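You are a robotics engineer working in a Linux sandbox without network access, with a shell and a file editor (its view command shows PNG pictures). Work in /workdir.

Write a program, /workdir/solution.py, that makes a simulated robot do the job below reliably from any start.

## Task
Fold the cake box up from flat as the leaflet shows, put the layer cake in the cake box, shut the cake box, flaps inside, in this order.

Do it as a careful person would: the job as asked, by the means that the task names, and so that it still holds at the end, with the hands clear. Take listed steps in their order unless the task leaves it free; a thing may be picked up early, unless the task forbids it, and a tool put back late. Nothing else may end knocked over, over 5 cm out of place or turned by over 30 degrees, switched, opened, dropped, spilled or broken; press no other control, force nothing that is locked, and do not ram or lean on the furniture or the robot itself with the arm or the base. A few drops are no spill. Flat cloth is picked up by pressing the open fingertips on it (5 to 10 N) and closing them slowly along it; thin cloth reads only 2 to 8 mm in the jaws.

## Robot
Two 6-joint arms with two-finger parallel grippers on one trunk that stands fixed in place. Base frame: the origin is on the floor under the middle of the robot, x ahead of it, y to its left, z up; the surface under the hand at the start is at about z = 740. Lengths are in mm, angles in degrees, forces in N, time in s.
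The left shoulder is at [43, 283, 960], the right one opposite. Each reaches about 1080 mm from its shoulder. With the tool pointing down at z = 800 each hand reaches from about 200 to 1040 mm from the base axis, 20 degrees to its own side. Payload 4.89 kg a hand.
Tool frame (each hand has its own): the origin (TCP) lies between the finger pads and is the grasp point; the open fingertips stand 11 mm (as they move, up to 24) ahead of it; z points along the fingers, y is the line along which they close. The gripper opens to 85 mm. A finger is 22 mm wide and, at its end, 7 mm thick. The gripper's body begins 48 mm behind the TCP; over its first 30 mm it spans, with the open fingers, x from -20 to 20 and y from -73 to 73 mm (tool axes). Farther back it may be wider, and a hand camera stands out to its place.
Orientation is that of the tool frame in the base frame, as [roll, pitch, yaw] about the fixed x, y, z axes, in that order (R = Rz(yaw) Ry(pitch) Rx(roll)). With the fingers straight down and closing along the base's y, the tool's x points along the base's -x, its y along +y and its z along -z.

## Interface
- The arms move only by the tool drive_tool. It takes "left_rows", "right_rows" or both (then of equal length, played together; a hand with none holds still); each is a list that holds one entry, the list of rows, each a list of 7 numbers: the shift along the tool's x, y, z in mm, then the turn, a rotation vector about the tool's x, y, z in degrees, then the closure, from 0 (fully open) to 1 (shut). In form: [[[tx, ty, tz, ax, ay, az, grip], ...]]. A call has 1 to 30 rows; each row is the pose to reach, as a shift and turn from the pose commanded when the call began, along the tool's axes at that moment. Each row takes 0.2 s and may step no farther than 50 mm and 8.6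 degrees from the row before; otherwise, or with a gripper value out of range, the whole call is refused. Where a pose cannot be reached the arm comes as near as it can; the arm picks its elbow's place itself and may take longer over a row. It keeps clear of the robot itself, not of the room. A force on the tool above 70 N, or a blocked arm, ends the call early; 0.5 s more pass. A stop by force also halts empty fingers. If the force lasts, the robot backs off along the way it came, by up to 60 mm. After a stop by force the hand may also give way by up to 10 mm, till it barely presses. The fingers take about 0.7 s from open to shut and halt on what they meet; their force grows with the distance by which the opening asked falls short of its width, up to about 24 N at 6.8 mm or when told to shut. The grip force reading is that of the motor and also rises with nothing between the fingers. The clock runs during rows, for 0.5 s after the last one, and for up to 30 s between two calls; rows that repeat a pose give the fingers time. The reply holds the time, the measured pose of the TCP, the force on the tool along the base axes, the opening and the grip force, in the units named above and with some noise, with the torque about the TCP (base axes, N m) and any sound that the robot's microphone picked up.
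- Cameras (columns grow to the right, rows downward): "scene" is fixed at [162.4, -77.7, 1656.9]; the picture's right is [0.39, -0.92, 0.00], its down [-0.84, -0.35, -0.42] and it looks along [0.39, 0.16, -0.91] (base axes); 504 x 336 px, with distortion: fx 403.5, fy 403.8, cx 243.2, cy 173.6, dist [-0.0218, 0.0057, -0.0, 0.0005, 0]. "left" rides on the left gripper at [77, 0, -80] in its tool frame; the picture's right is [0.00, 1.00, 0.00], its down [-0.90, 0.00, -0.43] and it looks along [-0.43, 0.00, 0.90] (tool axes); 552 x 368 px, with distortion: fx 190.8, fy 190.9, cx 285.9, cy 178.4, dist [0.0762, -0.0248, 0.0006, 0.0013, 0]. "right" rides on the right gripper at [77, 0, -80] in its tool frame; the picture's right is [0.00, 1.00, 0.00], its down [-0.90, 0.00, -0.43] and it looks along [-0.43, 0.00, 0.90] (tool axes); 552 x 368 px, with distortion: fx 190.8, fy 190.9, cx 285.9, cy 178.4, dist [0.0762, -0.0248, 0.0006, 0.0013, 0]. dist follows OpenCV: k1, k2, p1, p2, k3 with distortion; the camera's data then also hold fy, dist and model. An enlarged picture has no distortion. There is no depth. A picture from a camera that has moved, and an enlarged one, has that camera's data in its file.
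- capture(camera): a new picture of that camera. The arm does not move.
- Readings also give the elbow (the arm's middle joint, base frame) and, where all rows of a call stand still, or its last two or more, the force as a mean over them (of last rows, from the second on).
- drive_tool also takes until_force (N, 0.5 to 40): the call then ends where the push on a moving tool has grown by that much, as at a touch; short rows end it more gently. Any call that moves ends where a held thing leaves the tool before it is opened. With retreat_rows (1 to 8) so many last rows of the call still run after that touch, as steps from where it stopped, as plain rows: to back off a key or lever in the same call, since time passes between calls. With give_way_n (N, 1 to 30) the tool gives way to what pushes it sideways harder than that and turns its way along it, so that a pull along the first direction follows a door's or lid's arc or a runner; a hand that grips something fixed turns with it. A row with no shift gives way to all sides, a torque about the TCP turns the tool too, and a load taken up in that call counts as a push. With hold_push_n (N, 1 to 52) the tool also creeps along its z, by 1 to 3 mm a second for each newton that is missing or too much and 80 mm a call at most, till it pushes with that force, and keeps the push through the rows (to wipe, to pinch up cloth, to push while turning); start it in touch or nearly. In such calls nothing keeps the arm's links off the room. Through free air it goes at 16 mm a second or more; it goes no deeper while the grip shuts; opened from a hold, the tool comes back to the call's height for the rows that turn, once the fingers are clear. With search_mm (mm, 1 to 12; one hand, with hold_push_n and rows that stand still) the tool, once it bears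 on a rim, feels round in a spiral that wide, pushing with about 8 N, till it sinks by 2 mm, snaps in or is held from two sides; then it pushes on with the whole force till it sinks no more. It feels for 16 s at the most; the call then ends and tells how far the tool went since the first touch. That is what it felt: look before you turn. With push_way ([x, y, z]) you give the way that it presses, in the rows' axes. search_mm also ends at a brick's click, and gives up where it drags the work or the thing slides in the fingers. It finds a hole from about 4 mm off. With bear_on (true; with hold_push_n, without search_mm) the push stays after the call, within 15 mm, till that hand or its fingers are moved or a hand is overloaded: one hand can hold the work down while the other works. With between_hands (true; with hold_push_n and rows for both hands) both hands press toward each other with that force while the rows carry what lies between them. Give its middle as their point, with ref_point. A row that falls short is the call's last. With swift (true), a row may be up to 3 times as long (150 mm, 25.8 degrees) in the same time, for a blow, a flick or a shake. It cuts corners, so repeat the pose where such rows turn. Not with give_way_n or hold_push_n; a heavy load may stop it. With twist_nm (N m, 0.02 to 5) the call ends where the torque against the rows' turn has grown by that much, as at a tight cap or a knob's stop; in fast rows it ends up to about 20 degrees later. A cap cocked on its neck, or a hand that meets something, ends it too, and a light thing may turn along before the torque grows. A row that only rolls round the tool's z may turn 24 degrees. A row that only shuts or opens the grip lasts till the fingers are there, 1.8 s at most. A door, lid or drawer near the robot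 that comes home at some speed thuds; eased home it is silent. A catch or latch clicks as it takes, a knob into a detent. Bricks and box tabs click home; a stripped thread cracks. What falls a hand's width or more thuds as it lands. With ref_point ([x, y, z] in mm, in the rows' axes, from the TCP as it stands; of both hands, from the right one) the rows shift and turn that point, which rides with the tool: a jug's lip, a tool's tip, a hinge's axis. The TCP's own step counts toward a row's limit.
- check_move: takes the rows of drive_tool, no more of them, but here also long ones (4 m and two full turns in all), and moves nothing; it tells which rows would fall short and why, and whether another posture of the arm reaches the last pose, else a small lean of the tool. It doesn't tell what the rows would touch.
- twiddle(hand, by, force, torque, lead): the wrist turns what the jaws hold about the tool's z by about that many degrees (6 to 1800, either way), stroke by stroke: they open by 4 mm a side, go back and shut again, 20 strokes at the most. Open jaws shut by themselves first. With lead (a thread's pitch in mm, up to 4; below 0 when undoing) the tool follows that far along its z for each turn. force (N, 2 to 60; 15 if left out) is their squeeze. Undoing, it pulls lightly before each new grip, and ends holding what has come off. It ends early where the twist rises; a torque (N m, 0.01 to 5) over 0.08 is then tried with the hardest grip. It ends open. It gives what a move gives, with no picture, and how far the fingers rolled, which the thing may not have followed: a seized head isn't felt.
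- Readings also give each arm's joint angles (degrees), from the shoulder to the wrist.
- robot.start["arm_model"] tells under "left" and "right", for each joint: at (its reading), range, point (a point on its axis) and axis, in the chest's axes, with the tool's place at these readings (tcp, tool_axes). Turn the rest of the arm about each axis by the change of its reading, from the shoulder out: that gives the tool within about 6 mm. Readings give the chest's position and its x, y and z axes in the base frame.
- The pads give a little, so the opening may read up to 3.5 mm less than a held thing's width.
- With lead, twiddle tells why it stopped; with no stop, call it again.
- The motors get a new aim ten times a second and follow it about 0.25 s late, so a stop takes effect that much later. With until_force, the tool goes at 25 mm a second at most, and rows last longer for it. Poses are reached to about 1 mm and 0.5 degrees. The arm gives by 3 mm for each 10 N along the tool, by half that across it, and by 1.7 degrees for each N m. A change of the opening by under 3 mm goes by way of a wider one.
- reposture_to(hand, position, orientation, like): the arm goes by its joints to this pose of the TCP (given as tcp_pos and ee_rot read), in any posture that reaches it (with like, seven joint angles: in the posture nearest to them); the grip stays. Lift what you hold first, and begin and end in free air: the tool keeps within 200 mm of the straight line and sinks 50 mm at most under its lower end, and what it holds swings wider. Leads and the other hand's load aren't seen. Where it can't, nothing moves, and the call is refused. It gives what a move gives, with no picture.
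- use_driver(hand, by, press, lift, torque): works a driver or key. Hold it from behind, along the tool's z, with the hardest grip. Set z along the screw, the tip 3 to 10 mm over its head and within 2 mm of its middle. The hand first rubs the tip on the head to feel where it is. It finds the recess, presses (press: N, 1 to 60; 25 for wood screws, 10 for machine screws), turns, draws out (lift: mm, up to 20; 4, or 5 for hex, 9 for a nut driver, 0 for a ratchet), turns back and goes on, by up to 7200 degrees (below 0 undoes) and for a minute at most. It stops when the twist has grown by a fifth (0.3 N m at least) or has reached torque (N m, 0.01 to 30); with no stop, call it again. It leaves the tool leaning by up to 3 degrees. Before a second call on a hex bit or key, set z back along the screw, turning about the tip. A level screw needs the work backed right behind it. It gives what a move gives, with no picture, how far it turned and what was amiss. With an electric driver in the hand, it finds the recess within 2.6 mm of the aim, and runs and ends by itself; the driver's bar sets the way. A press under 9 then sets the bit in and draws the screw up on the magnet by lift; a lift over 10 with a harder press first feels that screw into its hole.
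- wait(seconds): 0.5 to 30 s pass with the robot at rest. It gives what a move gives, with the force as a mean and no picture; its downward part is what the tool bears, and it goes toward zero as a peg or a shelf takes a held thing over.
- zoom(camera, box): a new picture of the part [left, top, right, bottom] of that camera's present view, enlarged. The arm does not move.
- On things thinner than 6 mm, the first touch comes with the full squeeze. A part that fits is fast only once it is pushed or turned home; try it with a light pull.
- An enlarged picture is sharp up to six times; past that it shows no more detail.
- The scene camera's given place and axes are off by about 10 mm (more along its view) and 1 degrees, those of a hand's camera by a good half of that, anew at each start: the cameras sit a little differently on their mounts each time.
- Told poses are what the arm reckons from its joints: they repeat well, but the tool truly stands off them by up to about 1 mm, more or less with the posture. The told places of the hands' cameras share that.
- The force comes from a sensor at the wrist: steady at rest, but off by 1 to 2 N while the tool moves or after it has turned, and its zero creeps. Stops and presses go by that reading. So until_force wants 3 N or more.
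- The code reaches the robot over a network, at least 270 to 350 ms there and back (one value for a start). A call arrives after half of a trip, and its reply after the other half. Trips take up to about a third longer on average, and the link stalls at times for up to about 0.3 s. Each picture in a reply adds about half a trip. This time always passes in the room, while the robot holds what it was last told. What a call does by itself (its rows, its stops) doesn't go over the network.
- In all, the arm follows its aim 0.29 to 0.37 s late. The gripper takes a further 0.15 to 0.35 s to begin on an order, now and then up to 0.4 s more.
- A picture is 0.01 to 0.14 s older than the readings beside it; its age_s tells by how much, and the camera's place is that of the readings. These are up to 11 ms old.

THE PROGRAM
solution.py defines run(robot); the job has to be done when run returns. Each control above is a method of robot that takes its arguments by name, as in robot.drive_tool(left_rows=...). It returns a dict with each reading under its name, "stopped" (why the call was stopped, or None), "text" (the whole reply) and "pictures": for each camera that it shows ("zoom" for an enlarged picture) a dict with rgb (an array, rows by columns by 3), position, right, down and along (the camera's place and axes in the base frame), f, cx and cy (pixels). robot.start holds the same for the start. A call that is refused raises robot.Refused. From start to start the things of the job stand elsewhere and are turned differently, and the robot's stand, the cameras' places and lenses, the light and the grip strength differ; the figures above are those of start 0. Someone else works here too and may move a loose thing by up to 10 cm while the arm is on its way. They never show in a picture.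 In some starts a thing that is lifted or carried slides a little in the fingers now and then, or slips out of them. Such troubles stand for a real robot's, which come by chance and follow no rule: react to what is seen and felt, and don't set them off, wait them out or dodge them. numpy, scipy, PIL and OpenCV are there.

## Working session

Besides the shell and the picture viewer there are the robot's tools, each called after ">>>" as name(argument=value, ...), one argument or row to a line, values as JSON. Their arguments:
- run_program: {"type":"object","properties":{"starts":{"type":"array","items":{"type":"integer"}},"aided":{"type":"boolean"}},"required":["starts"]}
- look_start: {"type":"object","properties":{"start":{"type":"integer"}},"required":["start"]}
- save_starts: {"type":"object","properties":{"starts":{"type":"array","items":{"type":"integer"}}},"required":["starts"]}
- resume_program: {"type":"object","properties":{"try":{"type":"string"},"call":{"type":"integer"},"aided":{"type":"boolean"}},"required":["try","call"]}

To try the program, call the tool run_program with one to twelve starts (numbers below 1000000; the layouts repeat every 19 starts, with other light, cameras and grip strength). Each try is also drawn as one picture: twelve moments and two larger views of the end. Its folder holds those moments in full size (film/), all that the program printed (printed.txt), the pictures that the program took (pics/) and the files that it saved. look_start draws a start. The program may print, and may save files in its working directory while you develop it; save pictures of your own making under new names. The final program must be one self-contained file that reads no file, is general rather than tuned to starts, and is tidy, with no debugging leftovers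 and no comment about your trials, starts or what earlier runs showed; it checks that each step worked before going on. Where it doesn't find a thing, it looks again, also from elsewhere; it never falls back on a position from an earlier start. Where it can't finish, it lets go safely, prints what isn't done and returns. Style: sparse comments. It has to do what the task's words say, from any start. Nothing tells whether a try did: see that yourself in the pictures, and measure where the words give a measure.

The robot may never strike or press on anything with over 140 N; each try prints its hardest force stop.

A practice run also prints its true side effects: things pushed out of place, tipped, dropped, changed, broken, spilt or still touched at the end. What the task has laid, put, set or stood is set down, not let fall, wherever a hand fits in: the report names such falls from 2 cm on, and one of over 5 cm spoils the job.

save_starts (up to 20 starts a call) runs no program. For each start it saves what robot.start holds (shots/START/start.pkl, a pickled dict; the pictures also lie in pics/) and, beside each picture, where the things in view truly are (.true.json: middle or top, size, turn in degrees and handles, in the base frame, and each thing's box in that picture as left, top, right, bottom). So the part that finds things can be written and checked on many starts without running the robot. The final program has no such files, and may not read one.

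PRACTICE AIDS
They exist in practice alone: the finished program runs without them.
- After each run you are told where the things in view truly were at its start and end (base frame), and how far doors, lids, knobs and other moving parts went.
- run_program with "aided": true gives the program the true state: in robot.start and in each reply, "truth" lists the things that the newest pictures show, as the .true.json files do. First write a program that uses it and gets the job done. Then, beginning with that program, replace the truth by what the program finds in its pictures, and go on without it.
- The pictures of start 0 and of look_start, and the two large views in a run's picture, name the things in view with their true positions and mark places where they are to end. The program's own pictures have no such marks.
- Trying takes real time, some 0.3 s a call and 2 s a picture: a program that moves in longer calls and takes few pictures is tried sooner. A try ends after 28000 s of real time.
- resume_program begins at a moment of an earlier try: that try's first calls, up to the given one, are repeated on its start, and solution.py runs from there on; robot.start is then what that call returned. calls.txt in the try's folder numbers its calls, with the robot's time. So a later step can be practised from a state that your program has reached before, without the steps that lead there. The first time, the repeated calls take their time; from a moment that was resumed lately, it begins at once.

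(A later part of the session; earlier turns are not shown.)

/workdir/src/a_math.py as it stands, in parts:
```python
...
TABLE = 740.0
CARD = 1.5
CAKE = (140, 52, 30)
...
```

>>> resume_program(
  try="052_start47",
  call=7,
)

```text
start 47: the program ran to its end; ended at 173 s after 96 calls; force stops 0; side effects: none; picture: runs/057_start47/film.png
truly, at the start (base frame, mm): cake box middle [369.0, 84.0, 741.0], turned -12.0 degrees; layer cake middle [384.0, -264.0, 767.0], turned -54.0 degrees; cake box inside top [369.0, 85.0, 742.0], turned -12.0 degrees; box leaflet middle [659.0, 187.0, 873.0], turned -92.0 degrees; cake box right lid wing middle [499.0, 199.0, 741.0], turned to 0.0 degrees (shut 90.0, open 0.0); cake board middle [384.0, -264.0, 746.0], turned -58.0 degrees; cake box lid flap middle [411.0, 280.0, 741.0], turned to 0.0 degrees (shut 90.0, open 0.0); cake box lid middle [398.0, 218.0, 741.0], turned to 0.0 degrees (shut 90.0, open 0.0); cake box back wall middle [384.0, 153.0, 741.0], turned to 0.0 degrees (shut 90.0, open 0.0); cake box right side middle [478.0, 60.0, 741.0], turned to -0.0 degrees (shut 90.0, open 0.0); cake box left lid wing middle [298.0, 243.0, 741.0], turned to 0.0 degrees (shut 90.0, open 0.0); cake box right front ear middle [462.0, -13.0, 741.0], turned to -0.0 degrees (shut 90.0, open 0.0); cake box front wall middle [354.0, 15.0, 741.0], turned to -0.0 degrees (shut 90.0, open 0.0); cake box left side middle [259.0, 108.0, 741.0], turned to -0.0 degrees (shut 90.0, open 0.0); cake box wall top middle [349.0, -8.0, 741.0], turned to -0.0 degrees (shut 90.0, open 0.0); cake box inner wall middle [344.0, -31.0, 741.0], turned to -0.0 degrees (shut 90.0, open 0.0)
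truly, at the end (base frame, mm): cake box middle [371.0, 84.0, 741.0], turned -12.0 degrees; layer cake middle [384.0, -264.0, 767.0], turned -54.0 degrees; cake box inside top [371.0, 86.0, 742.0], turned -12.0 degrees; cake box front wall middle [356.0, 15.0, 741.0], turned to 0.0 degrees (shut 90.0, open 0.0); cake box lid middle [401.0, 219.0, 741.0], turned to -0.1 degrees (shut 90.0, open 0.0); cake box wall top middle [351.0, -7.0, 741.0], turned to -0.0 degrees (shut 90.0, open 0.0); cake box back wall middle [386.0, 154.0, 741.0], turned to 0.0 degrees (shut 90.0, open 0.0); cake box inner wall middle [346.0, -30.0, 741.0], turned to 0.0 degrees (shut 90.0, open 0.0); cake box lid flap middle [414.0, 281.0, 741.0], turned to -0.0 degrees (shut 90.0, open 0.0); cake box left side middle [279.0, 105.0, 762.0], turned to 82.1 degrees (shut 90.0, open 0.0); cake box left lid wing middle [301.0, 244.0, 741.0], turned to -0.0 degrees (shut 90.0, open 0.0); cake box left front ear middle [253.0, 37.0, 760.0], turned to -26.3 degrees (shut 90.0, open 0.0); cake box right front ear middle [464.0, -12.0, 741.0], turned to 0.0 degrees (shut 90.0, open 0.0); cake box right side middle [481.0, 61.0, 741.0], turned to 0.1 degrees (shut 90.0, open 0.0); cake box right lid wing middle [501.0, 200.0, 741.0], turned to 0.0 degrees (shut 90.0, open 0.0); box leaflet middle [659.0, 187.0, 873.0], turned -92.0 degrees
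truly, parts that move: cake box right lid wing turns from 90 (shut) to 0 (open) degrees: 0 at the start, 0 to 0 on the way, 0 at the end; cake box lid flap turns from 90 (shut) to 0 (open) degrees: 0 at the start, 0 to 0 on the way, -0 at the end; cake box lid turns from 90 (shut) to 0 (open) degrees: 0 at the start, -0.1 to 0 on the way, -0.1 at the end; cake box back wall turns from 90 (shut) to 0 (open) degrees: 0 at the start, 0 to 0.2 on the way, 0 at the end; cake box right side turns from 90 (shut) to 0 (open) degrees: -0 at the start, -0 to 0.1 on the way, 0.1 at the end; cake box left lid wing turns from 90 (shut) to 0 (open) degrees: 0 at the start, 0 to 0 on the way, -0 at the end; cake box right front ear turns from 90 (shut) to 0 (open) degrees: -0 at the start, -0 to -0 on the way, 0 at the end; cake box front wall turns from 90 (shut) to 0 (open) degrees: -0 at the start, -0 to -0 on the way, 0 at the end
```

```bash
cd /workdir; cat runs/057_start47/log.txt | cut -c1-220
```

```text
    glance lr  d0.8 sh0.96 n422
0:0.3:1.90/5.3 0:-1:1.80/8.7 0:-2.3:1.70/12.1 75:0.3:0.30/-0.2 75:-1:0.20/3.8 75:-2.3:0.20/6.7 0:0.3:2.10/4.5 0:-1:2.00/9.2 0:-2.3:1.90/12.1 75:0.3:0.40/-0.6 75:-1:0.20/1.8 75:-2.3:0.10/9.2
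    catch off 0.2 d -2.2 z 0.8 at 0.9 in 2 f[-9.1 -0.6 2.7]
    catch off -0.3 d -3.0 z 0.7 at 0.6 in 2 f[-9.4 -0.6 2.1]
    catch off -0.5 d -3.3 z 0.7 at 0.7 in 2 f[-9.3 -0.6 2.3]
    catch off -1.0 d -4.1 z 0.6 at 0.7 in 2 f[-8.8 -0.4 3.3]
    catch off -1.2 d -4.2 z 0.3 at 0.1 in 2 f[-9.6 -1.0 2.0]
    catch off -1.5 d -4.0 z 0.8 at 0.4 in 2 f[-8.5 -1.2 2.2]
    catch off -1.4 d -4.0 z 0.6 at 0.4 in 2 f[-9.1 -1.1 2.3]
    catch off -1.5 d -4.7 z 0.8 at 0.8 in 2 f[-8.8 -1.3 2.2]
    catch off -1.6 d -4.8 z 0.8 at 1.0 in 2 f[-8.8 -0.8 1.5]
    catch off -1.5 d -5.1 z 0.4 at 0.2 in 2 f[-8.0 0.9 1.2]
  look #105 t171 [372.5 85.1 347.7]  sh0.94 s+=-0 s-=83
end #105 t171 
```

```bash
cd /workdir; sed -i 's/^CARD = 1.5/CARD = 1.6/' src/a_math.py; for s in 38 40 41 48 49 50 51 52 54 55; do echo "$s $(grep -m1 squared runs/052_start$s/log.txt | cut -d']' -f2)"; sed -n '/squared/,$p' runs/052_start$s/log.txt | grep "go left" | sed -n 2,4p | sed 's/ r\[.*\] err\[[^]]*\]//; s/    go left//' ; done | cut -c1-130
```

```text
38  s+=81 s-=81 e+=74 e-=78 front=31 ridge=3 inner=78
 w26.4/26.0 g3 l[1.3 -7.4 10.5] s+=81 s-=81 e+=83 e-=83 front=59 ridge=5 inner=99
 w28.1/26.9 g3 l[0.1 -1.5 15.9] s+=82 s-=82 e+=101 e-=101 front=92 ridge=8 inner=87
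 w7.6/5.5 g9 l[-2.3 0.5 7.5] s+=88 s-=88 e+=90 e-=90 front=91 ridge=47 inner=127
40  s+=81 s-=82 e+=76 e-=75 front=26 ridge=2 inner=79
 w27.3/26.0 g2 l[3.4 -7.3 10.9] s+=82 s-=82 e+=84 e-=84 front=60 ridge=5 inner=100
 w27.9/26.9 g2 l[1.3 -2.0 2.5] s+=84 s-=84 e+=90 e-=90 front=90 ridge=4 inner=106
 w10.7/5.5 g11 l[-1.9 1.9 2.3] s+=87 s-=87 e+=90 e-=90 front=90 ridge=44 inner=122
41  s+=81 s-=81 e+=74 e-=77 front=34 ridge=2 inner=62
 w26.5/26.0 g2 l[0.1 -6.2 6.6] s+=79 s-=80 e+=84 e-=83 front=60 ridge=4 inner=97
 w27.3/26.9 g2 l[-0.2 -1.5 -0.5] s+=84 s-=84 e+=89 e-=89 front=88 ridge=4 inner=104
 w10.9/5.5 g12 l[3.9 5.3 2.5] s+=87 s-=87 e+=90 e-=90 front=90 ridge=44 inner=122
48  s+=81 s-=81 e+=72 e-=71 front=30 ridge=3 inner=73
 w26.4/26.0 g2 l[-0.1 -6.6 7.7] s+=81 s-=81 e+=89 e-=89 front=56 ridge=5 inner=102
 w30.8/26.9 g9 l[0.3 -9.6 13.4] s+=82 s-=82 e+=96 e-=97 front=92 ridge=9 inner=88
 w22.8/5.5 g18 l[0.9 7.0 25.7] s+=87 s-=87 e+=89 e-=89 front=89 ridge=45 inner=114
49  s+=81 s-=81 e+=74 e-=76 front=29 ridge=2 inner=78
 w24.0/26.0 g2 l[0.6 -5.0 7.8] s+=81 s-=81 e+=85 e-=85 front=67 ridge=4 inner=97
 w27.6/26.9 g2 l[-0.6 -1.3 1.9] s+=84 s-=84 e+=90 e-=90 front=89 ridge=4 inner=104
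 w10.8/5.5 g24 l[-0.5 1.7 10.4] s+=87 s-=87 e+=90 e-=90 front=90 ridge=42 inner=123
50  s+=81 s-=81 e+=75 e-=77 front=28 ridge=3 inner=78
 w25.0/26.0 g2 l[2.5 -6.5 8.2] s+=81 s-=81 e+=84 e-=84 front=62 ridge=5 inner=98
 w26.2/26.9 g0 l[-0.5 -0.3 1.2] s+=82 s-=82 e+=90 e-=90 front=90 ridge=6 inner=102
 w16.6/5.5 g22 l[6.2 13.5 17.7] s+=85 s-=85 e+=90 e-=90 front=90 ridge=28 inner=118
51  s+=81 s-=80 e+=78 e-=75 front=31 ridge=3 inner=78
 w26.5/26.0 g2 l[-0.3 -4.4 5.5] s+=81 s-=81 e+=84 e-=84 front=65 ridge=5 inner=98
 w26.5/26.9 g1 l[0.7 -1.7 1.2] s+=84 s-=84 e+=90 e-=90 front=90 ridge=5 inner=106
 w8.8/5.5 g24 l[6.3 1.7 0.5] s+=87 s-=87 e+=90 e-=90 front=90 ridge=48 inner=123
52  s+=81 s-=81 e+=75 e-=75 front=26 ridge=2 inner=78
 w26.9/26.0 g2 l[0.7 -7.7 7.7] s+=81 s-=81 e+=83 e-=83 front=60 ridge=4 inner=99
 w27.9/26.9 g4 l[1.2 -0.9 16.8] s+=81 s-=81 e+=99 e-=99 front=92 ridge=7 inner=86
 w7.1/5.5 g10 l[1.8 -2.7 3.8] s+=88 s-=88 e+=90 e-=90 front=91 ridge=50 inner=127
54  s+=81 s-=81 e+=74 e-=76 front=34 ridge=2 inner=62
 w28.9/26.0 g0 l[-0.1 -0.7 1.4] s+=82 s-=82 e+=88 e-=88 front=70 ridge=4 inner=100
 w26.5/26.9 g1 l[0.1 -1.8 0.6] s+=84 s-=84 e+=90 e-=90 front=90 ridge=4 inner=105
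 w12.5/5.5 g19 l[2.6 4.3 6.8] s+=86 s-=86 e+=90 e-=90 front=90 ridge=40 inner=122
55  s+=81 s-=82 e+=75 e-=75 front=25 ridge=3 inner=78
 w26.8/26.0 g3 l[0.3 -7.4 10.1] s+=83 s-=83 e+=89 e-=89 front=56 ridge=6 inner=104
 w30.0/26.9 g6 l[1.7 -9.1 15.1] s+=83 s-=83 e+=104 e-=105 front=92 ridge=10 inner=86
 w22.4/5.5 g32 l[-2.1 5.8 7.0] s+=86 s-=86 e+=90 e-=90 front=90 ridge=15 inner=125
```

```bash
cd /workdir; ls; wc -l src/*.py; cat dev/build.sh
```

```text
__pycache__
dev
geom.py
pics
runs
shots
show_truth.py
solution.py
src
start0
   96 src/a_math.py
   71 src/b_card.py
  236 src/c_view.py
  165 src/d_arms.py
   79 src/e_poses.py
  141 src/f_room.py
  522 src/g_job.py
 1310 total
#!/bin/bash
# build.sh [extra dev files]: src/*.py plus add-ons -> solution.py
cd /workdir; cat src/*.py > solution.py; for f in "$@"; do cat dev/$f >> solution.py; done; python3 -m py_compile solution.py; python3 -m pyflakes solution.py 2>/dev/null | head
```

```bash
cd /workdir; cat src/g_job.py
```

```text
# ---- The job ----

SIDES, EARS, WINGS = ([(name, k) for k in (1, -1)] for name in ('side', 'ear', 'wing'))
LOOKOUT = 210
HIGH = 315
GRIP = 16
CARRY = 44
CAKE_Y = 9


class Eyes:
    """Knows where the box and the cake are, and how the creases stand."""

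    def __init__(self, robot):
        self.robot, self.arms = robot, Arms(robot)
        self.seats = {camera: np.zeros(6) for camera in (*HANDS, 'scene')}
        self.place, self.angles, self.locked = None, {}, False
        self.cake, self.room, self.views = None, None, []

    @property
    def B(self):
        return on_table(*self.place)

    def angle(self, name):
        return self.angles.get(name, 0)

    def see(self, camera):
        return View(self.robot.capture(camera=camera)['pictures'][camera], camera, self.seats[camera])

    def look_from(self, spots, height):
        """spots: for each hand a point of the table and a heading."""
        with suppress(OutOfReach):
            self.arms.go({hand: self.arms.route(hand, overhead(hand, xy, height, heading), self.arms.opening[hand], height)
                          for hand, (xy, heading) in spots.items()})
        self.arms.settle(*spots)
        return [self.see(hand) for hand in spots]

    def sweep(self):
        """Pictures of the whole table, pair after pair."""
        for x, y in ((480, 0), (760, 0), (480, 200), (480, -200)):
            yield self.look_from({hand: ((x, y + 170 * SIDE[hand]), 180) for hand in HANDS}, HIGH) + [self.see('scene')]

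    def find_card(self, views):
        yaws = range(0, 360, 8) if not self.locked else self.place[2] + np.arange(-48, 49, 8)
        for views in chain([views], self.sweep()):
            score, place = max((search_card(view, self.angles, (600, 100), 500, yaws) for view in views), key=first)
            if score > .34:
                return place
        raise Failed('the box is nowhere to be seen')

    def survey(self):
        """Finds the flat blank, calibrates the hands' cameras on it and maps the table."""
        views = [View(picture, camera, self.seats[camera]) for camera, picture in self.robot.start['pictures'].items()]
        for _ in range(4):
            self.place = self.find_card(views)
            middle, views = apply(self.B, MIDDLE)[:2], []
            for left, right in (((130, 180), (-330, 205)), ((-20, 80), (-300, 250)), ((230, 140), (-30, 280))):
                views += self.look_from({'left': (middle + (-10, left[0]), left[1]), 'right': (middle + (-10, right[0]), right[1])}, HIGH)
            place = search_card(views[2], {}, self.place, 120, self.place[2] + np.arange(-24, 25, 4))[1]
            fit = Fit(views, place, {}, calibrate=True)
            if fit.share > .75:
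                self.place = fit.place
                self.seats.update(fit.seats)
                view = self.find_cake(views)
                self.room = Room(views, self.place, search_board(view, self.cake)[1])
                return
            views = views[-2:]
        raise Failed('the flat blank cannot be made out')

    def find_cake(self, views):
        for views in chain([views], self.sweep()):
            score, place, view = max(((*search_cake(view, (600, 0), 500, BOARD[2]), view) for view in views), key=first)
            if score > .55:
                self.cake = fit_cake(view, place, BOARD[2] + CAKE[2])[0]
                return view
        raise Failed('the cake is nowhere to be seen')

    def loose(self):
        return [name for name in self.angles if not (self.locked and name in LOCKED) and name != 'ridge']

    def fit(self, views, place, changed):
        rough = Fit(views, place, self.angles, self.loose(), reaches=(12, 7, 4))
        angles = rough_angles(views, rough.place, rough.angles, changed)
        return Fit(views, rough.place, angles, {*self.loose(), *changed} & PANELS.keys(), reaches=(7, 4, 3, 2.5))

    def look(self, changed=()):
        """Both hands rise over the ends of the box and look at it."""
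        for attempt in range(4):
            facing = self.place[2] if abs(wrap(self.place[2] - 90)) < 80 else 90
            middle, apart = apply(self.B, MIDDLE)[:2], (90 + 25 * attempt) * np.array([cosd(facing), sind(facing)])
            views = self.look_from({HAND[k]: (middle + k * apart, facing + outward(k)) for k in (1, -1)}, LOOKOUT if attempt < 2 else HIGH)
            fit = self.fit(views, self.place, changed)
            if fit.share < .75:
                places = [search_card(view, self.angles, self.place, 150, self.place[2] + np.arange(-40, 41, 8))[1] for view in views]
                fit = max([fit] + [self.fit(views, place, [*changed, *self.loose()]) for place in places], key=lambda fit: fit.share)
            if fit.share > .55:
                moved = np.linalg.norm(fit.place[:2] - self.place[:2])
                self.place, self.angles, self.views = fit.place, fit.angles, views
                if moved < 40:
                    return
            elif attempt:
                self.place = self.find_card(views)
        raise Failed('the box cannot be made out')

    def glance(self, *hands):
        """Makes sure, from close by and just before a touch, that nobody has moved the box."""
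        fit = Fit([self.see(hand) for hand in hands], self.place, self.angles, self.loose(), leeway=6, reaches=(10, 6, 3, 2.5))
        if fit.share < .45 or np.linalg.norm(fit.place[:2] - self.place[:2]) > 5:
            raise Failed('the box is no longer where it was')


class Job(Eyes):
    def __init__(self, robot):
        super().__init__(robot)
        self.doing, self.lack = 'finding the things', 0

    def placed(self, way):
        return [(self.B @ item[0], item[1]) if isinstance(item, tuple) else self.B @ item for item in way]

    def go(self, hand, way, **options):
        return self.arms.go({hand: self.placed(way)}, **options)

    def routes(self, targets):
        return {hand: self.arms.route(hand, self.B @ T, width, LOOKOUT) for hand, (T, width) in targets.items()}

    def push(self, hand):
        """The force on a hand, in the box frame."""
        return self.arms.force(hand) @ self.B[:3, :3]

    def take_up(self, hand, start, hold, width=0, hover=65):
        """One hand holds the card down, and the other goes to the start of its stroke."""
        self.arms.travel(self.routes({OTHER[hand]: hold(hover), hand: (raised(start, hover), width)}))
        self.glance(*HANDS)
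        self.go(OTHER[hand], [hold(5)])
        self.arms.settle(OTHER[hand])
        self.arms.bear(OTHER[hand], 25)
        self.go(hand, [start])
        self.arms.settle(hand)

    def tip_height(self, hand):
        return apply(self.arms.place(hand), [0, 0, TIP])[2] - TABLE

    def feel_edge(self, hand, finger, reach):
        """Feels the card's top and takes the fingertip out past its edge. Returns the height at which to slide back in:
        bearing lightly on the table, or just clear of it where the fingertip could trip on the table's rim."""
        for z in (.3, -1, -2.3):
            self.go(hand, [finger(reach - 25, z)] * 3)
            if self.push(hand)[2] > 1.5:
                break
        inland = self.room.support(self.B, [finger(reach, 0)[:3, 3]])
        z = self.tip_height(hand) - np.interp(inland, [-35, -25, 30, 40], [2.4, CARD - .2, CARD - .2, CARD + .5])
        self.go(hand, [finger(reach - 25, 6), finger(reach + 5, 6), *[finger(reach + 5, z + 1.5)] * 2], step=15)
        return z - (self.tip_height(hand) - z - 1.5)

    def catch(self, hand, finger, reach, force, z):
        """Slides the fingertip in till it bears on the card's edge.
        Returns by how much the edge lay farther out than expected, and the distance aimed at."""
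        out, d = (finger(1, 0) - finger(0, 0))[:3, 3], reach - 2.2
        way = [finger(reach + 5, z)] * 2
        for _ in range(7):
            self.go(hand, way + [finger(d, z)] * 3, step=4)
            way, push = [], self.push(hand) @ out
            if push > force:
                edge = (np.linalg.inv(self.B) @ self.arms.place(hand) - finger(0, 0))[:3, 3] @ out
                return np.clip(edge - reach + .5, -5, 2), d
            d -= np.clip(.3 * (force + 1.5 - push), .8, 2.2)
        raise Failed("the finger did not catch the card's edge")

    def lift_panel(self, hand, name, finger, hold, reach, force, top, back):
        """Folds a panel that has a free edge."""
        if self.angle(name) < 12:
            self.take_up(hand, finger(reach - 25, 8), hold)
            z = self.feel_edge(hand, finger, reach)
            self.stroke(hand, finger, reach, *self.catch(hand, finger, reach, force, z), z, top, back)
        else:
            self.take_up(hand, finger(reach + 5, 8), hold)
            self.stroke(hand, finger, reach, 0, reach - 3, 1, top, back)

    def stroke(self, hand, finger, reach, off, d, z, top, back):
        """Leads a panel by its edge round its crease to top, and eases it back."""
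        def arc(a):
            if a > 90:
                return finger(off + (reach - 7) * cosd(a) + .8 * sind(a), (reach - 7) * sind(a) - .8 * cosd(a) + z + 1.2)
            late = np.interp(a, [45, 90], [0, 1])
            radius = (d - off) * (1 - late) + reach * late
            return finger(off + radius * cosd(a) + .8 * sind(a) * late, radius * sind(a) - 7 * late + z + .4)
        self.go(hand, [arc(a) for a in (3, 7, 13, 22, 33, *np.linspace(45, top, int((top - 46) / 15) + 2), top, top)])
        self.go(hand, [arc(a) for a in np.linspace(top, back, 5)[1:]])

    # The walls

    def fold_side(self, k, hand, y=0, swing=0):
        self.lift_panel(hand, ('side', k), end_finger(k, 91, y), holder(-k, 55, y, 56, swing), 42, 7, 160, 60)
        self.angles.update({('side', k): 83, ('ear', k): -27})

    def first_side(self):
        """A side that stands is the handle by which the box is then moved."""
        goal, _ = self.best_place(WALL_STAGE)
        for _, k, hand, y, swing in self.room.first_folds(self.place, goal):
            finger, hold = end_finger(k, 91, y), holder(-k, 55, y, 56, swing)
            ways = self.routes({OTHER[hand]: hold(0), hand: (finger(50, 0), 0)})
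            ways[hand] += self.placed([finger(0, 35), finger(-35, 12)])
            if self.arms.clear_ways(ways):
                return self.fold_side(k, hand, y, swing)
        raise Failed('neither side of the blank is within reach')

    def best_place(self, stage):
        if stage is WALL_STAGE:
            goal, lack = self.room.work_place(self.place, [WALL_STAGE, LID_STAGE])
            if lack <= 0:
                return goal, lack
        return self.room.work_place(self.place, [stage])

    def slide(self, goal):
        """Leads the box over the table by a side that stands."""
        ends = [k for k in (1, -1) if self.angle(('side', k)) > 60]
        for _, k, hand, flip, path in self.room.slides(self.place, goal, self.angles, ends):
            grip, other = wall_grip(k, flip), OTHER[hand]
            ways = self.routes({hand: (raised(grip, 60), 40)})
            ways[other] = self.arms.route(other, overhead(other, (400, 560 * SIDE[other]), HIGH, 180 - 45 * SIDE[other]), self.arms.opening[other], HIGH)
            way = list(path @ grip)
            if way and self.arms.clear_ways({**ways, hand: ways[hand] + way[::-2][::-1]}):
                break
        else:
            raise Failed('the box cannot be led to where both hands reach it')
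        self.arms.travel(ways)
        self.glance(hand)
        self.go(hand, [grip])
        self.go(hand, [(grip, 0)])
        self.arms.go({hand: way}, step=22, twist=7)
        self.place = planar(path[-1])
        self.go(hand, [(grip, 30)])

    def fold_ear(self, k):
        hand = HAND[k]
        self.take_up(hand, ear_finger(k, -55), holder(-k, 50, 55, 50))
        self.go(hand, [ear_finger(k, a) for a in (-40, -25, -10, 5, 20, 34, 48, 62, 76, 90, 104, 118, 132, 145, 145, 145)], step=15)
        self.go(hand, [ear_finger(k, a) for a in (124, 102, 81, 60)])
        self.angles.update({('side', k): 77, ('ear', k): 75})

    def hook_inner(self):
        self.lift_panel('left', 'inner', front_finger(-96.5), holder(-1, 50, 55, 50), 41, 9.5, 158, 60)
        self.angles.update(ridge=6, inner=76)

    def raise_front(self):
        finger = front_finger(-49.5)
        self.take_up('left', finger(62, 8), holder(-1, 50, 55, 50))
        caught = self.catch('left', finger, 47.5, 8, 1) if self.angle('front') < 12 else (0, 44.5)
        self.stroke('left', finger, 47.5, *caught, 1, 75, 75)
        self.go('left', [finger(60, 50)])
        self.angles.update({'front': 36, **dict.fromkeys(SIDES, 73)})

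    def square_sides(self):
        """Pushes both sides upright at once. Sides that lean out hold the ears so high that the inner wall jams on them."""
        fingers = {HAND[k]: end_finger(k, 91, 0) for k in (1, -1)}
        self.arms.travel(self.routes({hand: (finger(32, 85), 0) for hand, finger in fingers.items()}))
        self.glance(*HANDS)
        for way, step in (([(32, 28), (18, 28)], 30), ([(1, 28)] * 4, 5), ([(20, 28)], 7)):
            self.arms.go({hand: self.placed([finger(*stop) for stop in way]) for hand, finger in fingers.items()}, step=step)
        self.angles.update(dict.fromkeys(SIDES, 80))

    def roll_inner(self):
        """Stands the front wall up and rolls the inner wall over the ears."""
        start, width = straddle(28, 75, 20, 22)
        self.take_up('left', start, holder(-1, 50, 55, 50), width)
        self.angles.update({'front': 50, 'inner': 79, **dict.fromkeys(EARS, 80)})
        self.go('left', [straddle(front, inner, 20, slack) for front, inner, slack in (
            (38, 82, 20), (48, 88, 17), (56, 96, 14), (62, 105, 10), (64, 108, 5), (66, 108, 0))], step=6, smooth=True)
        self.go('left', [straddle(front, inner, 20) for front, inner in ((72, 108), (78, 108), (84, 109), (89, 112))], step=5, smooth=True)
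        roll = [straddle(90, inner, lean) for inner, lean in ((120, 18), (130, 15), (140, 11), (150, 7), (160, 3), (170, 0), (180, 0))]
        if not self.go('left', roll, step=2, smooth=True, until_force=35) or self.arms.width('left') > 17:
            raise Failed('the inner wall jammed on the ears')

    def lock_front(self):
        """Pinches the double wall lightly and presses its tabs into their slots."""
        self.square_sides()
        self.roll_inner()
        pinch = straddle(90, 180, 0)[0]
        self.go('left', [(pinch, 0)] * 3)
        pinch = shifted(pinch, [0, .5, 0])
        self.go('left', [(pinch, 9)])
        self.go('left', [(pinch, 6)])
        self.arms.go({'right': [raised(self.arms.aim['right'], 70), *self.placed([ridge_finger(70), ridge_finger(56)])]})
        self.arms.settle('right')
        for z in (43, 37, 31, 26, 22, 18):
            self.go('right', [ridge_finger(z)] * 2)
            if 'click' in self.arms.state['text']:
                self.angles.update(LOCKED)
            if self.push('right')[2] > 46:
                break
        self.go('right', [ridge_finger(50), ridge_finger(90)])
        self.go('left', [(pinch, 30)])

    # The lid's flaps

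    def crease_wing(self, k):
        self.lift_panel(HAND[k], ('wing', k), end_finger(k, 87.5, 150), holder(-k, 35, 113, 30), 34.8, 7, 88, 45)
        self.angles['wing', k] = 44

    def crease_flap(self):
        self.lift_panel('right', 'flap', rear_finger(183.6, -30), holder(1, 30, 113, 30), 34, 10.5, 145, 55)
        self.angles['flap'] = 72

    # The cake

    def sight_cake(self):
        """Brings the right hand close over the cake, wherever it lies by now. Returns the pose that grips it, and how high it lies."""
        self.look_from({'left': (apply(self.B, MIDDLE + (175, 0, 0)), self.place[2])}, LOOKOUT)
        for height in (LOOKOUT, 105, 105, 105, 105, 105):
            before, heading = self.cake, 240 + wrap(2 * (self.cake[2] - 240)) / 2
            self.arms.opening['right'] = 64 if self.in_box(self.cake, 40) else 85
            view, = self.look_from({'right': (self.cake, heading)}, height)
            bottom = np.interp(self.room.grid.read(self.room.from_low, self.cake), [-15, 25], [BOARD[2], 1])
            score, place = search_cake(view, self.cake, 130, bottom)
            if score < .5:
                self.find_cake(self.look_from({'right': (self.cake, heading)}, HIGH))
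                continue
            self.cake, share = fit_cake(view, place, bottom + CAKE[2])
            if height < LOOKOUT and share > .4 and np.linalg.norm((self.cake - before)[:2]) < 10:
                heading += wrap(2 * (self.cake[2] - heading)) / 2
                return on_table(*self.cake[:2], heading) @ cake_grip(0, 0, GRIP, 0), bottom
        raise Failed('the cake cannot be made out')

    def in_box(self, cake, leeway):
        x, y, _ = apply(np.linalg.inv(self.B), [*cake[:2], TABLE])
        return max(abs(x) / 1.7, abs(y - CAKE_Y), abs(wrap(2 * (cake[2] - self.place[2]))) / 2) < leeway

    def cake_is_in(self):
        score, place = max((search_cake(view, self.place, 40, 1) for view in self.views), key=first)
        if score > .5:
            self.cake = place
        return score > .5 and self.in_box(self.cake, 8)

    def put_cake(self):
        grip, bottom = self.sight_cake()
        if not self.arms.go({'right': [grip]}, step=5, until_force=7):
            raise Failed('a finger landed on the cake')
        self.arms.go({'right': [(grip, CAKE[1] - 3)]})
        try:
            if self.arms.width('right') < CAKE[1] - 1.5:
                raise Failed('the fingers missed the cake')
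            self.carry_cake(np.linalg.inv(self.B) @ grip, GRIP - bottom)
        finally:
            self.set_cake_down()

    def carry_cake(self, grip, rise):
        """Carries the cake low, over the lid that lies flat, and in through the open back of the box. rise: the fingertips over its bottom."""
        x, y, heading = planar(grip)
        out = np.sign(x) * max(abs(x), 200)
        round_side = [(out, y, CARRY, heading), (out, 88, CARRY, 180)] if y < 70 or abs(x) > 170 else []
        to_lid = [(x, y, CARRY, heading), *round_side, (0, 88, CARRY, 180), (0, 80, 28, 180)]
        for way in [to_lid, [(0, CAKE_Y, 28, 180)]][int(self.in_box(self.cake, 40)):]:
            self.glance('left')
            if not self.go('right', [cake_grip(x, y, z + rise, heading) for x, y, z, heading in way], step=25, twist=6, carrying=True):
                self.arms.opening['right'] = 85
                raise Failed('the cake slipped out of the fingers')

    def set_cake_down(self):
        if self.arms.opening['right'] < CAKE[1]:
            self.arms.resync('right')
            T = self.arms.aim['right']
            self.arms.go({'right': [raised(T, TABLE + 3 + tips(CAKE[1]) - T[2, 3])]}, step=2, until_force=4, carrying=True)
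        self.cake = planar(self.arms.place('right'))
        self.arms.go({'right': [(self.arms.aim['right'], max(self.arms.width('right'), CAKE[1]) + 9)]})

    # The lid

    def crease_lid(self):
        """Stands the back wall up and bends the lid over it, so that both creases give from then on."""
        finger = rear_finger(49.6, -30)
        self.take_up('right', finger(162, 8), ridge_holder)
        self.go('right', [finger(142.4, 8)], step=10)
        off, d = self.catch('right', finger, 134.8, 6, 1) if self.angle('back') < 8 else (0, 128)
        off = min(off, 0)

        def arc(a):
            radius = np.interp(a, [10, 45], [d - off, 133.8])
            return finger(off + radius * cosd(a) + np.interp(a, [45, 90], [0, .8]), radius * sind(a) + 1.2 - np.interp(a, [60, 90], [0, 7.5]))

        def over(lid):
            y, height = lid_point(92, lid, 83, -.8)
            return finger(y + off - 49.6, height)
        self.go('right', [arc(a) for a in (1, 2.5, 5, 9, 14, 20, 27, 34, 42, 50, 58, 66, 78, 90)])
        self.go('right', [over(lid) for lid in (8, 18, 28, 38, 47, 47)], step=12)
        self.go('left', [ridge_holder(10), shifted(ridge_holder(20)[0], [60, 0, 0])])
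        self.go('right', [over(lid) for lid in (54, 61, 68, 68, 68)], step=12)
        self.go('right', [over(50), over(28), over(0), arc(70), finger(110, 110)])
        self.angles.update({'back': 38, 'lid': 35, **dict.fromkeys(WINGS, 36)})

    def guide(self, way, step):
        self.arms.go({HAND[k]: self.placed([lid_guide(k, *stop) for stop in way]) for k in (1, -1)}, step=step)

    def tuck_lid(self):
        """Lowers the lid with its wings pressed in. The fingers keep the back wall leaning, so that the flap comes down behind the front wall."""
        rest = np.array([self.angle('back'), self.angle('lid')])
        gap = 25 + 30 * max(-cosd(self.lid_slope()), 0)
        starts = {HAND[k]: lid_guide(k, *rest, 62, 62, .6, -gap) for k in (1, -1)}
        self.arms.travel(self.routes({hand: (raised(T, 70), width) for hand, (T, width) in starts.items()}))
        self.glance(*HANDS)
        self.guide([(*rest, 62, 62, .6, -gap)], 25)
        self.arms.settle(*HANDS)
        steep = [*rest + np.array([.58, .42]) * max(self.lid_slope() - 80, 0), 68]
        self.guide([(*steep, 62, .6)] * 2, 12)
        self.guide([(*steep, 56, .8), (*steep, 49, .95), *[(*steep, 41)] * 2], 8)
        self.guide([(*stop, 41) for stop in np.linspace(steep, (52, 95, 47.5), 5)[[1, 2, 3, 4, 4, 4]]], 8)
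        if sum(self.push(hand)[2] for hand in HANDS) > 9:
            raise Failed('a wing met the side instead of entering')
        self.guide([(52, 95, 47.5, 57)] * 2, 4)
        self.guide([(52, 106, 48, 58), *[(52, 118, 48, 58)] * 3], 4)
        self.guide([(52, 118, 48, 58, 1, -15)], 4)
        self.angles.update({'back': 47, 'lid': 120, **dict.fromkeys(WINGS, 88)})

    def push_home(self):
        """Pushes the back wall upright while the other hand stops the box and keeps the lid down."""
        finger = rear_finger(49.6, -3, -20)
        edge = lambda a, slack=0: finger(42 * cosd(a) + .8 + slack, 42 * sind(a) - 10)
        now = min(self.angle('back') - 10, 70)
        self.arms.travel(self.routes({'left': lid_stop(65), 'right': (raised(edge(now, 6), 65), 0)}))
        self.glance(*HANDS)
        self.arms.go({'left': self.placed([lid_stop(15), lid_stop(0)]), 'right': self.placed([edge(now, 6)])}, step=15)
        self.arms.settle('right')
        self.go('right', [edge(a) for a in np.linspace(now, 88, 8)] + [edge(88, -3)] * 3, step=4)
        for slack in (-4.5, -6, -7.5, -9, -10.5):
            if self.push('right')[1] > 9:
                break
            self.go('right', [edge(88, slack)] * 3)
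        self.go('right', [edge(88, 2), edge(88, 16)], step=5)
        self.go('left', [shifted(lid_stop(15)[0], [0, -4, 0])], step=5)
        self.angles.update(back=88, lid=92, flap=86)

    def lid_slope(self):
        return 180 - self.angle('back') - self.angle('lid')

    def tucked(self):
        flap_tip = apply(folded(np.eye(4), self.angles)['flap'], [0, 217.6, 0])
        return self.lid_slope() < 22 and min(map(self.angle, WINGS)) > 75 and flap_tip[1] > -49

    def shut_box(self):
        lid = ['back', 'lid', 'flap', *WINGS]
        self.raise_flaps()
        self.achieve('creasing the lid', lambda: self.angle('back') > 22 and self.angle('lid') > 16, self.crease_lid, lid[:2], LID_STAGE)
        self.achieve('tucking the flaps in', self.tucked, self.tuck_lid, lid)
        self.achieve('pushing the lid home', lambda: self.tucked() and self.angle('back') > 81 and self.lid_slope() < 6, self.push_home, lid)

    # The order of the work

    def above(self, name, angle):
        return lambda: self.angle(name) > angle

    def achieve(self, what, done, action, creases=(), stage=None):
        """Acts and looks till the step is seen to be done."""
        self.doing = what
        for _ in range(5):
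            if done():
                return
            try:
                if stage and self.room.lack(self.B, stage)[0] > max(self.lack, 0) + 5:
                    self.settle_at(stage)
                action()
            except Failed as trouble:
                print(f'{what}: {trouble}')
                self.let_go()
            self.look(creases)
        if not done():
            raise Failed('it did not work in five attempts')

    def settle_at(self, stage):
        goal, least = self.best_place(stage)
        for attempt in range(4):
            self.slide(goal)
            self.look()
            lack = self.room.lack(self.B, stage)[0]
            arrived = np.abs(self.place - goal)[:2].max() < 6 and abs(wrap(self.place - goal)[2]) < 3
            if arrived or attempt and lack < max(least, 0) + 3:
                self.lack = max(least, lack)
                return
        raise Failed('the box did not get to where both hands reach it')

    def let_go(self):
        """Opens the fingers a little, where they are."""
        for hand in HANDS:
            self.arms.resync(hand)
        with suppress(Failed):
            self.arms.go({hand: [(self.arms.aim[hand], min(self.arms.width(hand) + 8, 85))] for hand in HANDS})

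    def withdraw(self):
        with suppress(Failed):
            self.arms.go({hand: self.arms.route(hand, self.arms.aim[hand], self.arms.opening[hand], HIGH)[:2] for hand in HANDS})

    def fold_box(self):
        self.achieve('folding up a side', lambda: max(map(self.angle, SIDES)) > 60, self.first_side, SIDES)
        for k in (1, -1):
            self.achieve('folding up the sides', self.above(('side', k), 60), lambda: self.fold_side(k, HAND[k]), [('side', k)], WALL_STAGE)
        for k in (1, -1):
            self.achieve('folding the ears in', self.above(('ear', k), 55), lambda: self.fold_ear(k), [('ear', k)], WALL_STAGE)
        self.achieve('creasing the inner wall', self.above('inner', 50), self.hook_inner, ['inner'], WALL_STAGE)
        self.achieve('raising the front wall', self.above('front', 22), self.raise_front, ['front'], WALL_STAGE)
        self.achieve('locking the front wall', self.above('front', 80), self.lock_front, ['front'], WALL_STAGE)
        self.locked = True
        self.angles.update(LOCKED)
        self.raise_flaps()

    def raise_flaps(self):
        for k in (1, -1):
            self.achieve("creasing the lid's wings", self.above(('wing', k), 33), lambda: self.crease_wing(k), [('wing', k)], LID_STAGE)
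        self.achieve("creasing the lid's flap", self.above('flap', 50), self.crease_flap, ['flap'], LID_STAGE)


def run(robot):
    job = Job(robot)
    try:
        job.survey()
        job.fold_box()
        job.achieve('putting the cake in', job.cake_is_in, job.put_cake, stage=LID_STAGE)
        job.shut_box()
        print('The box is folded up and shut, with the cake in it.')
    except (Failed, robot.Refused) as trouble:
        print(f'Not done: {job.doing} and what comes after it ({trouble}).')
        job.let_go()
    job.withdraw()
```

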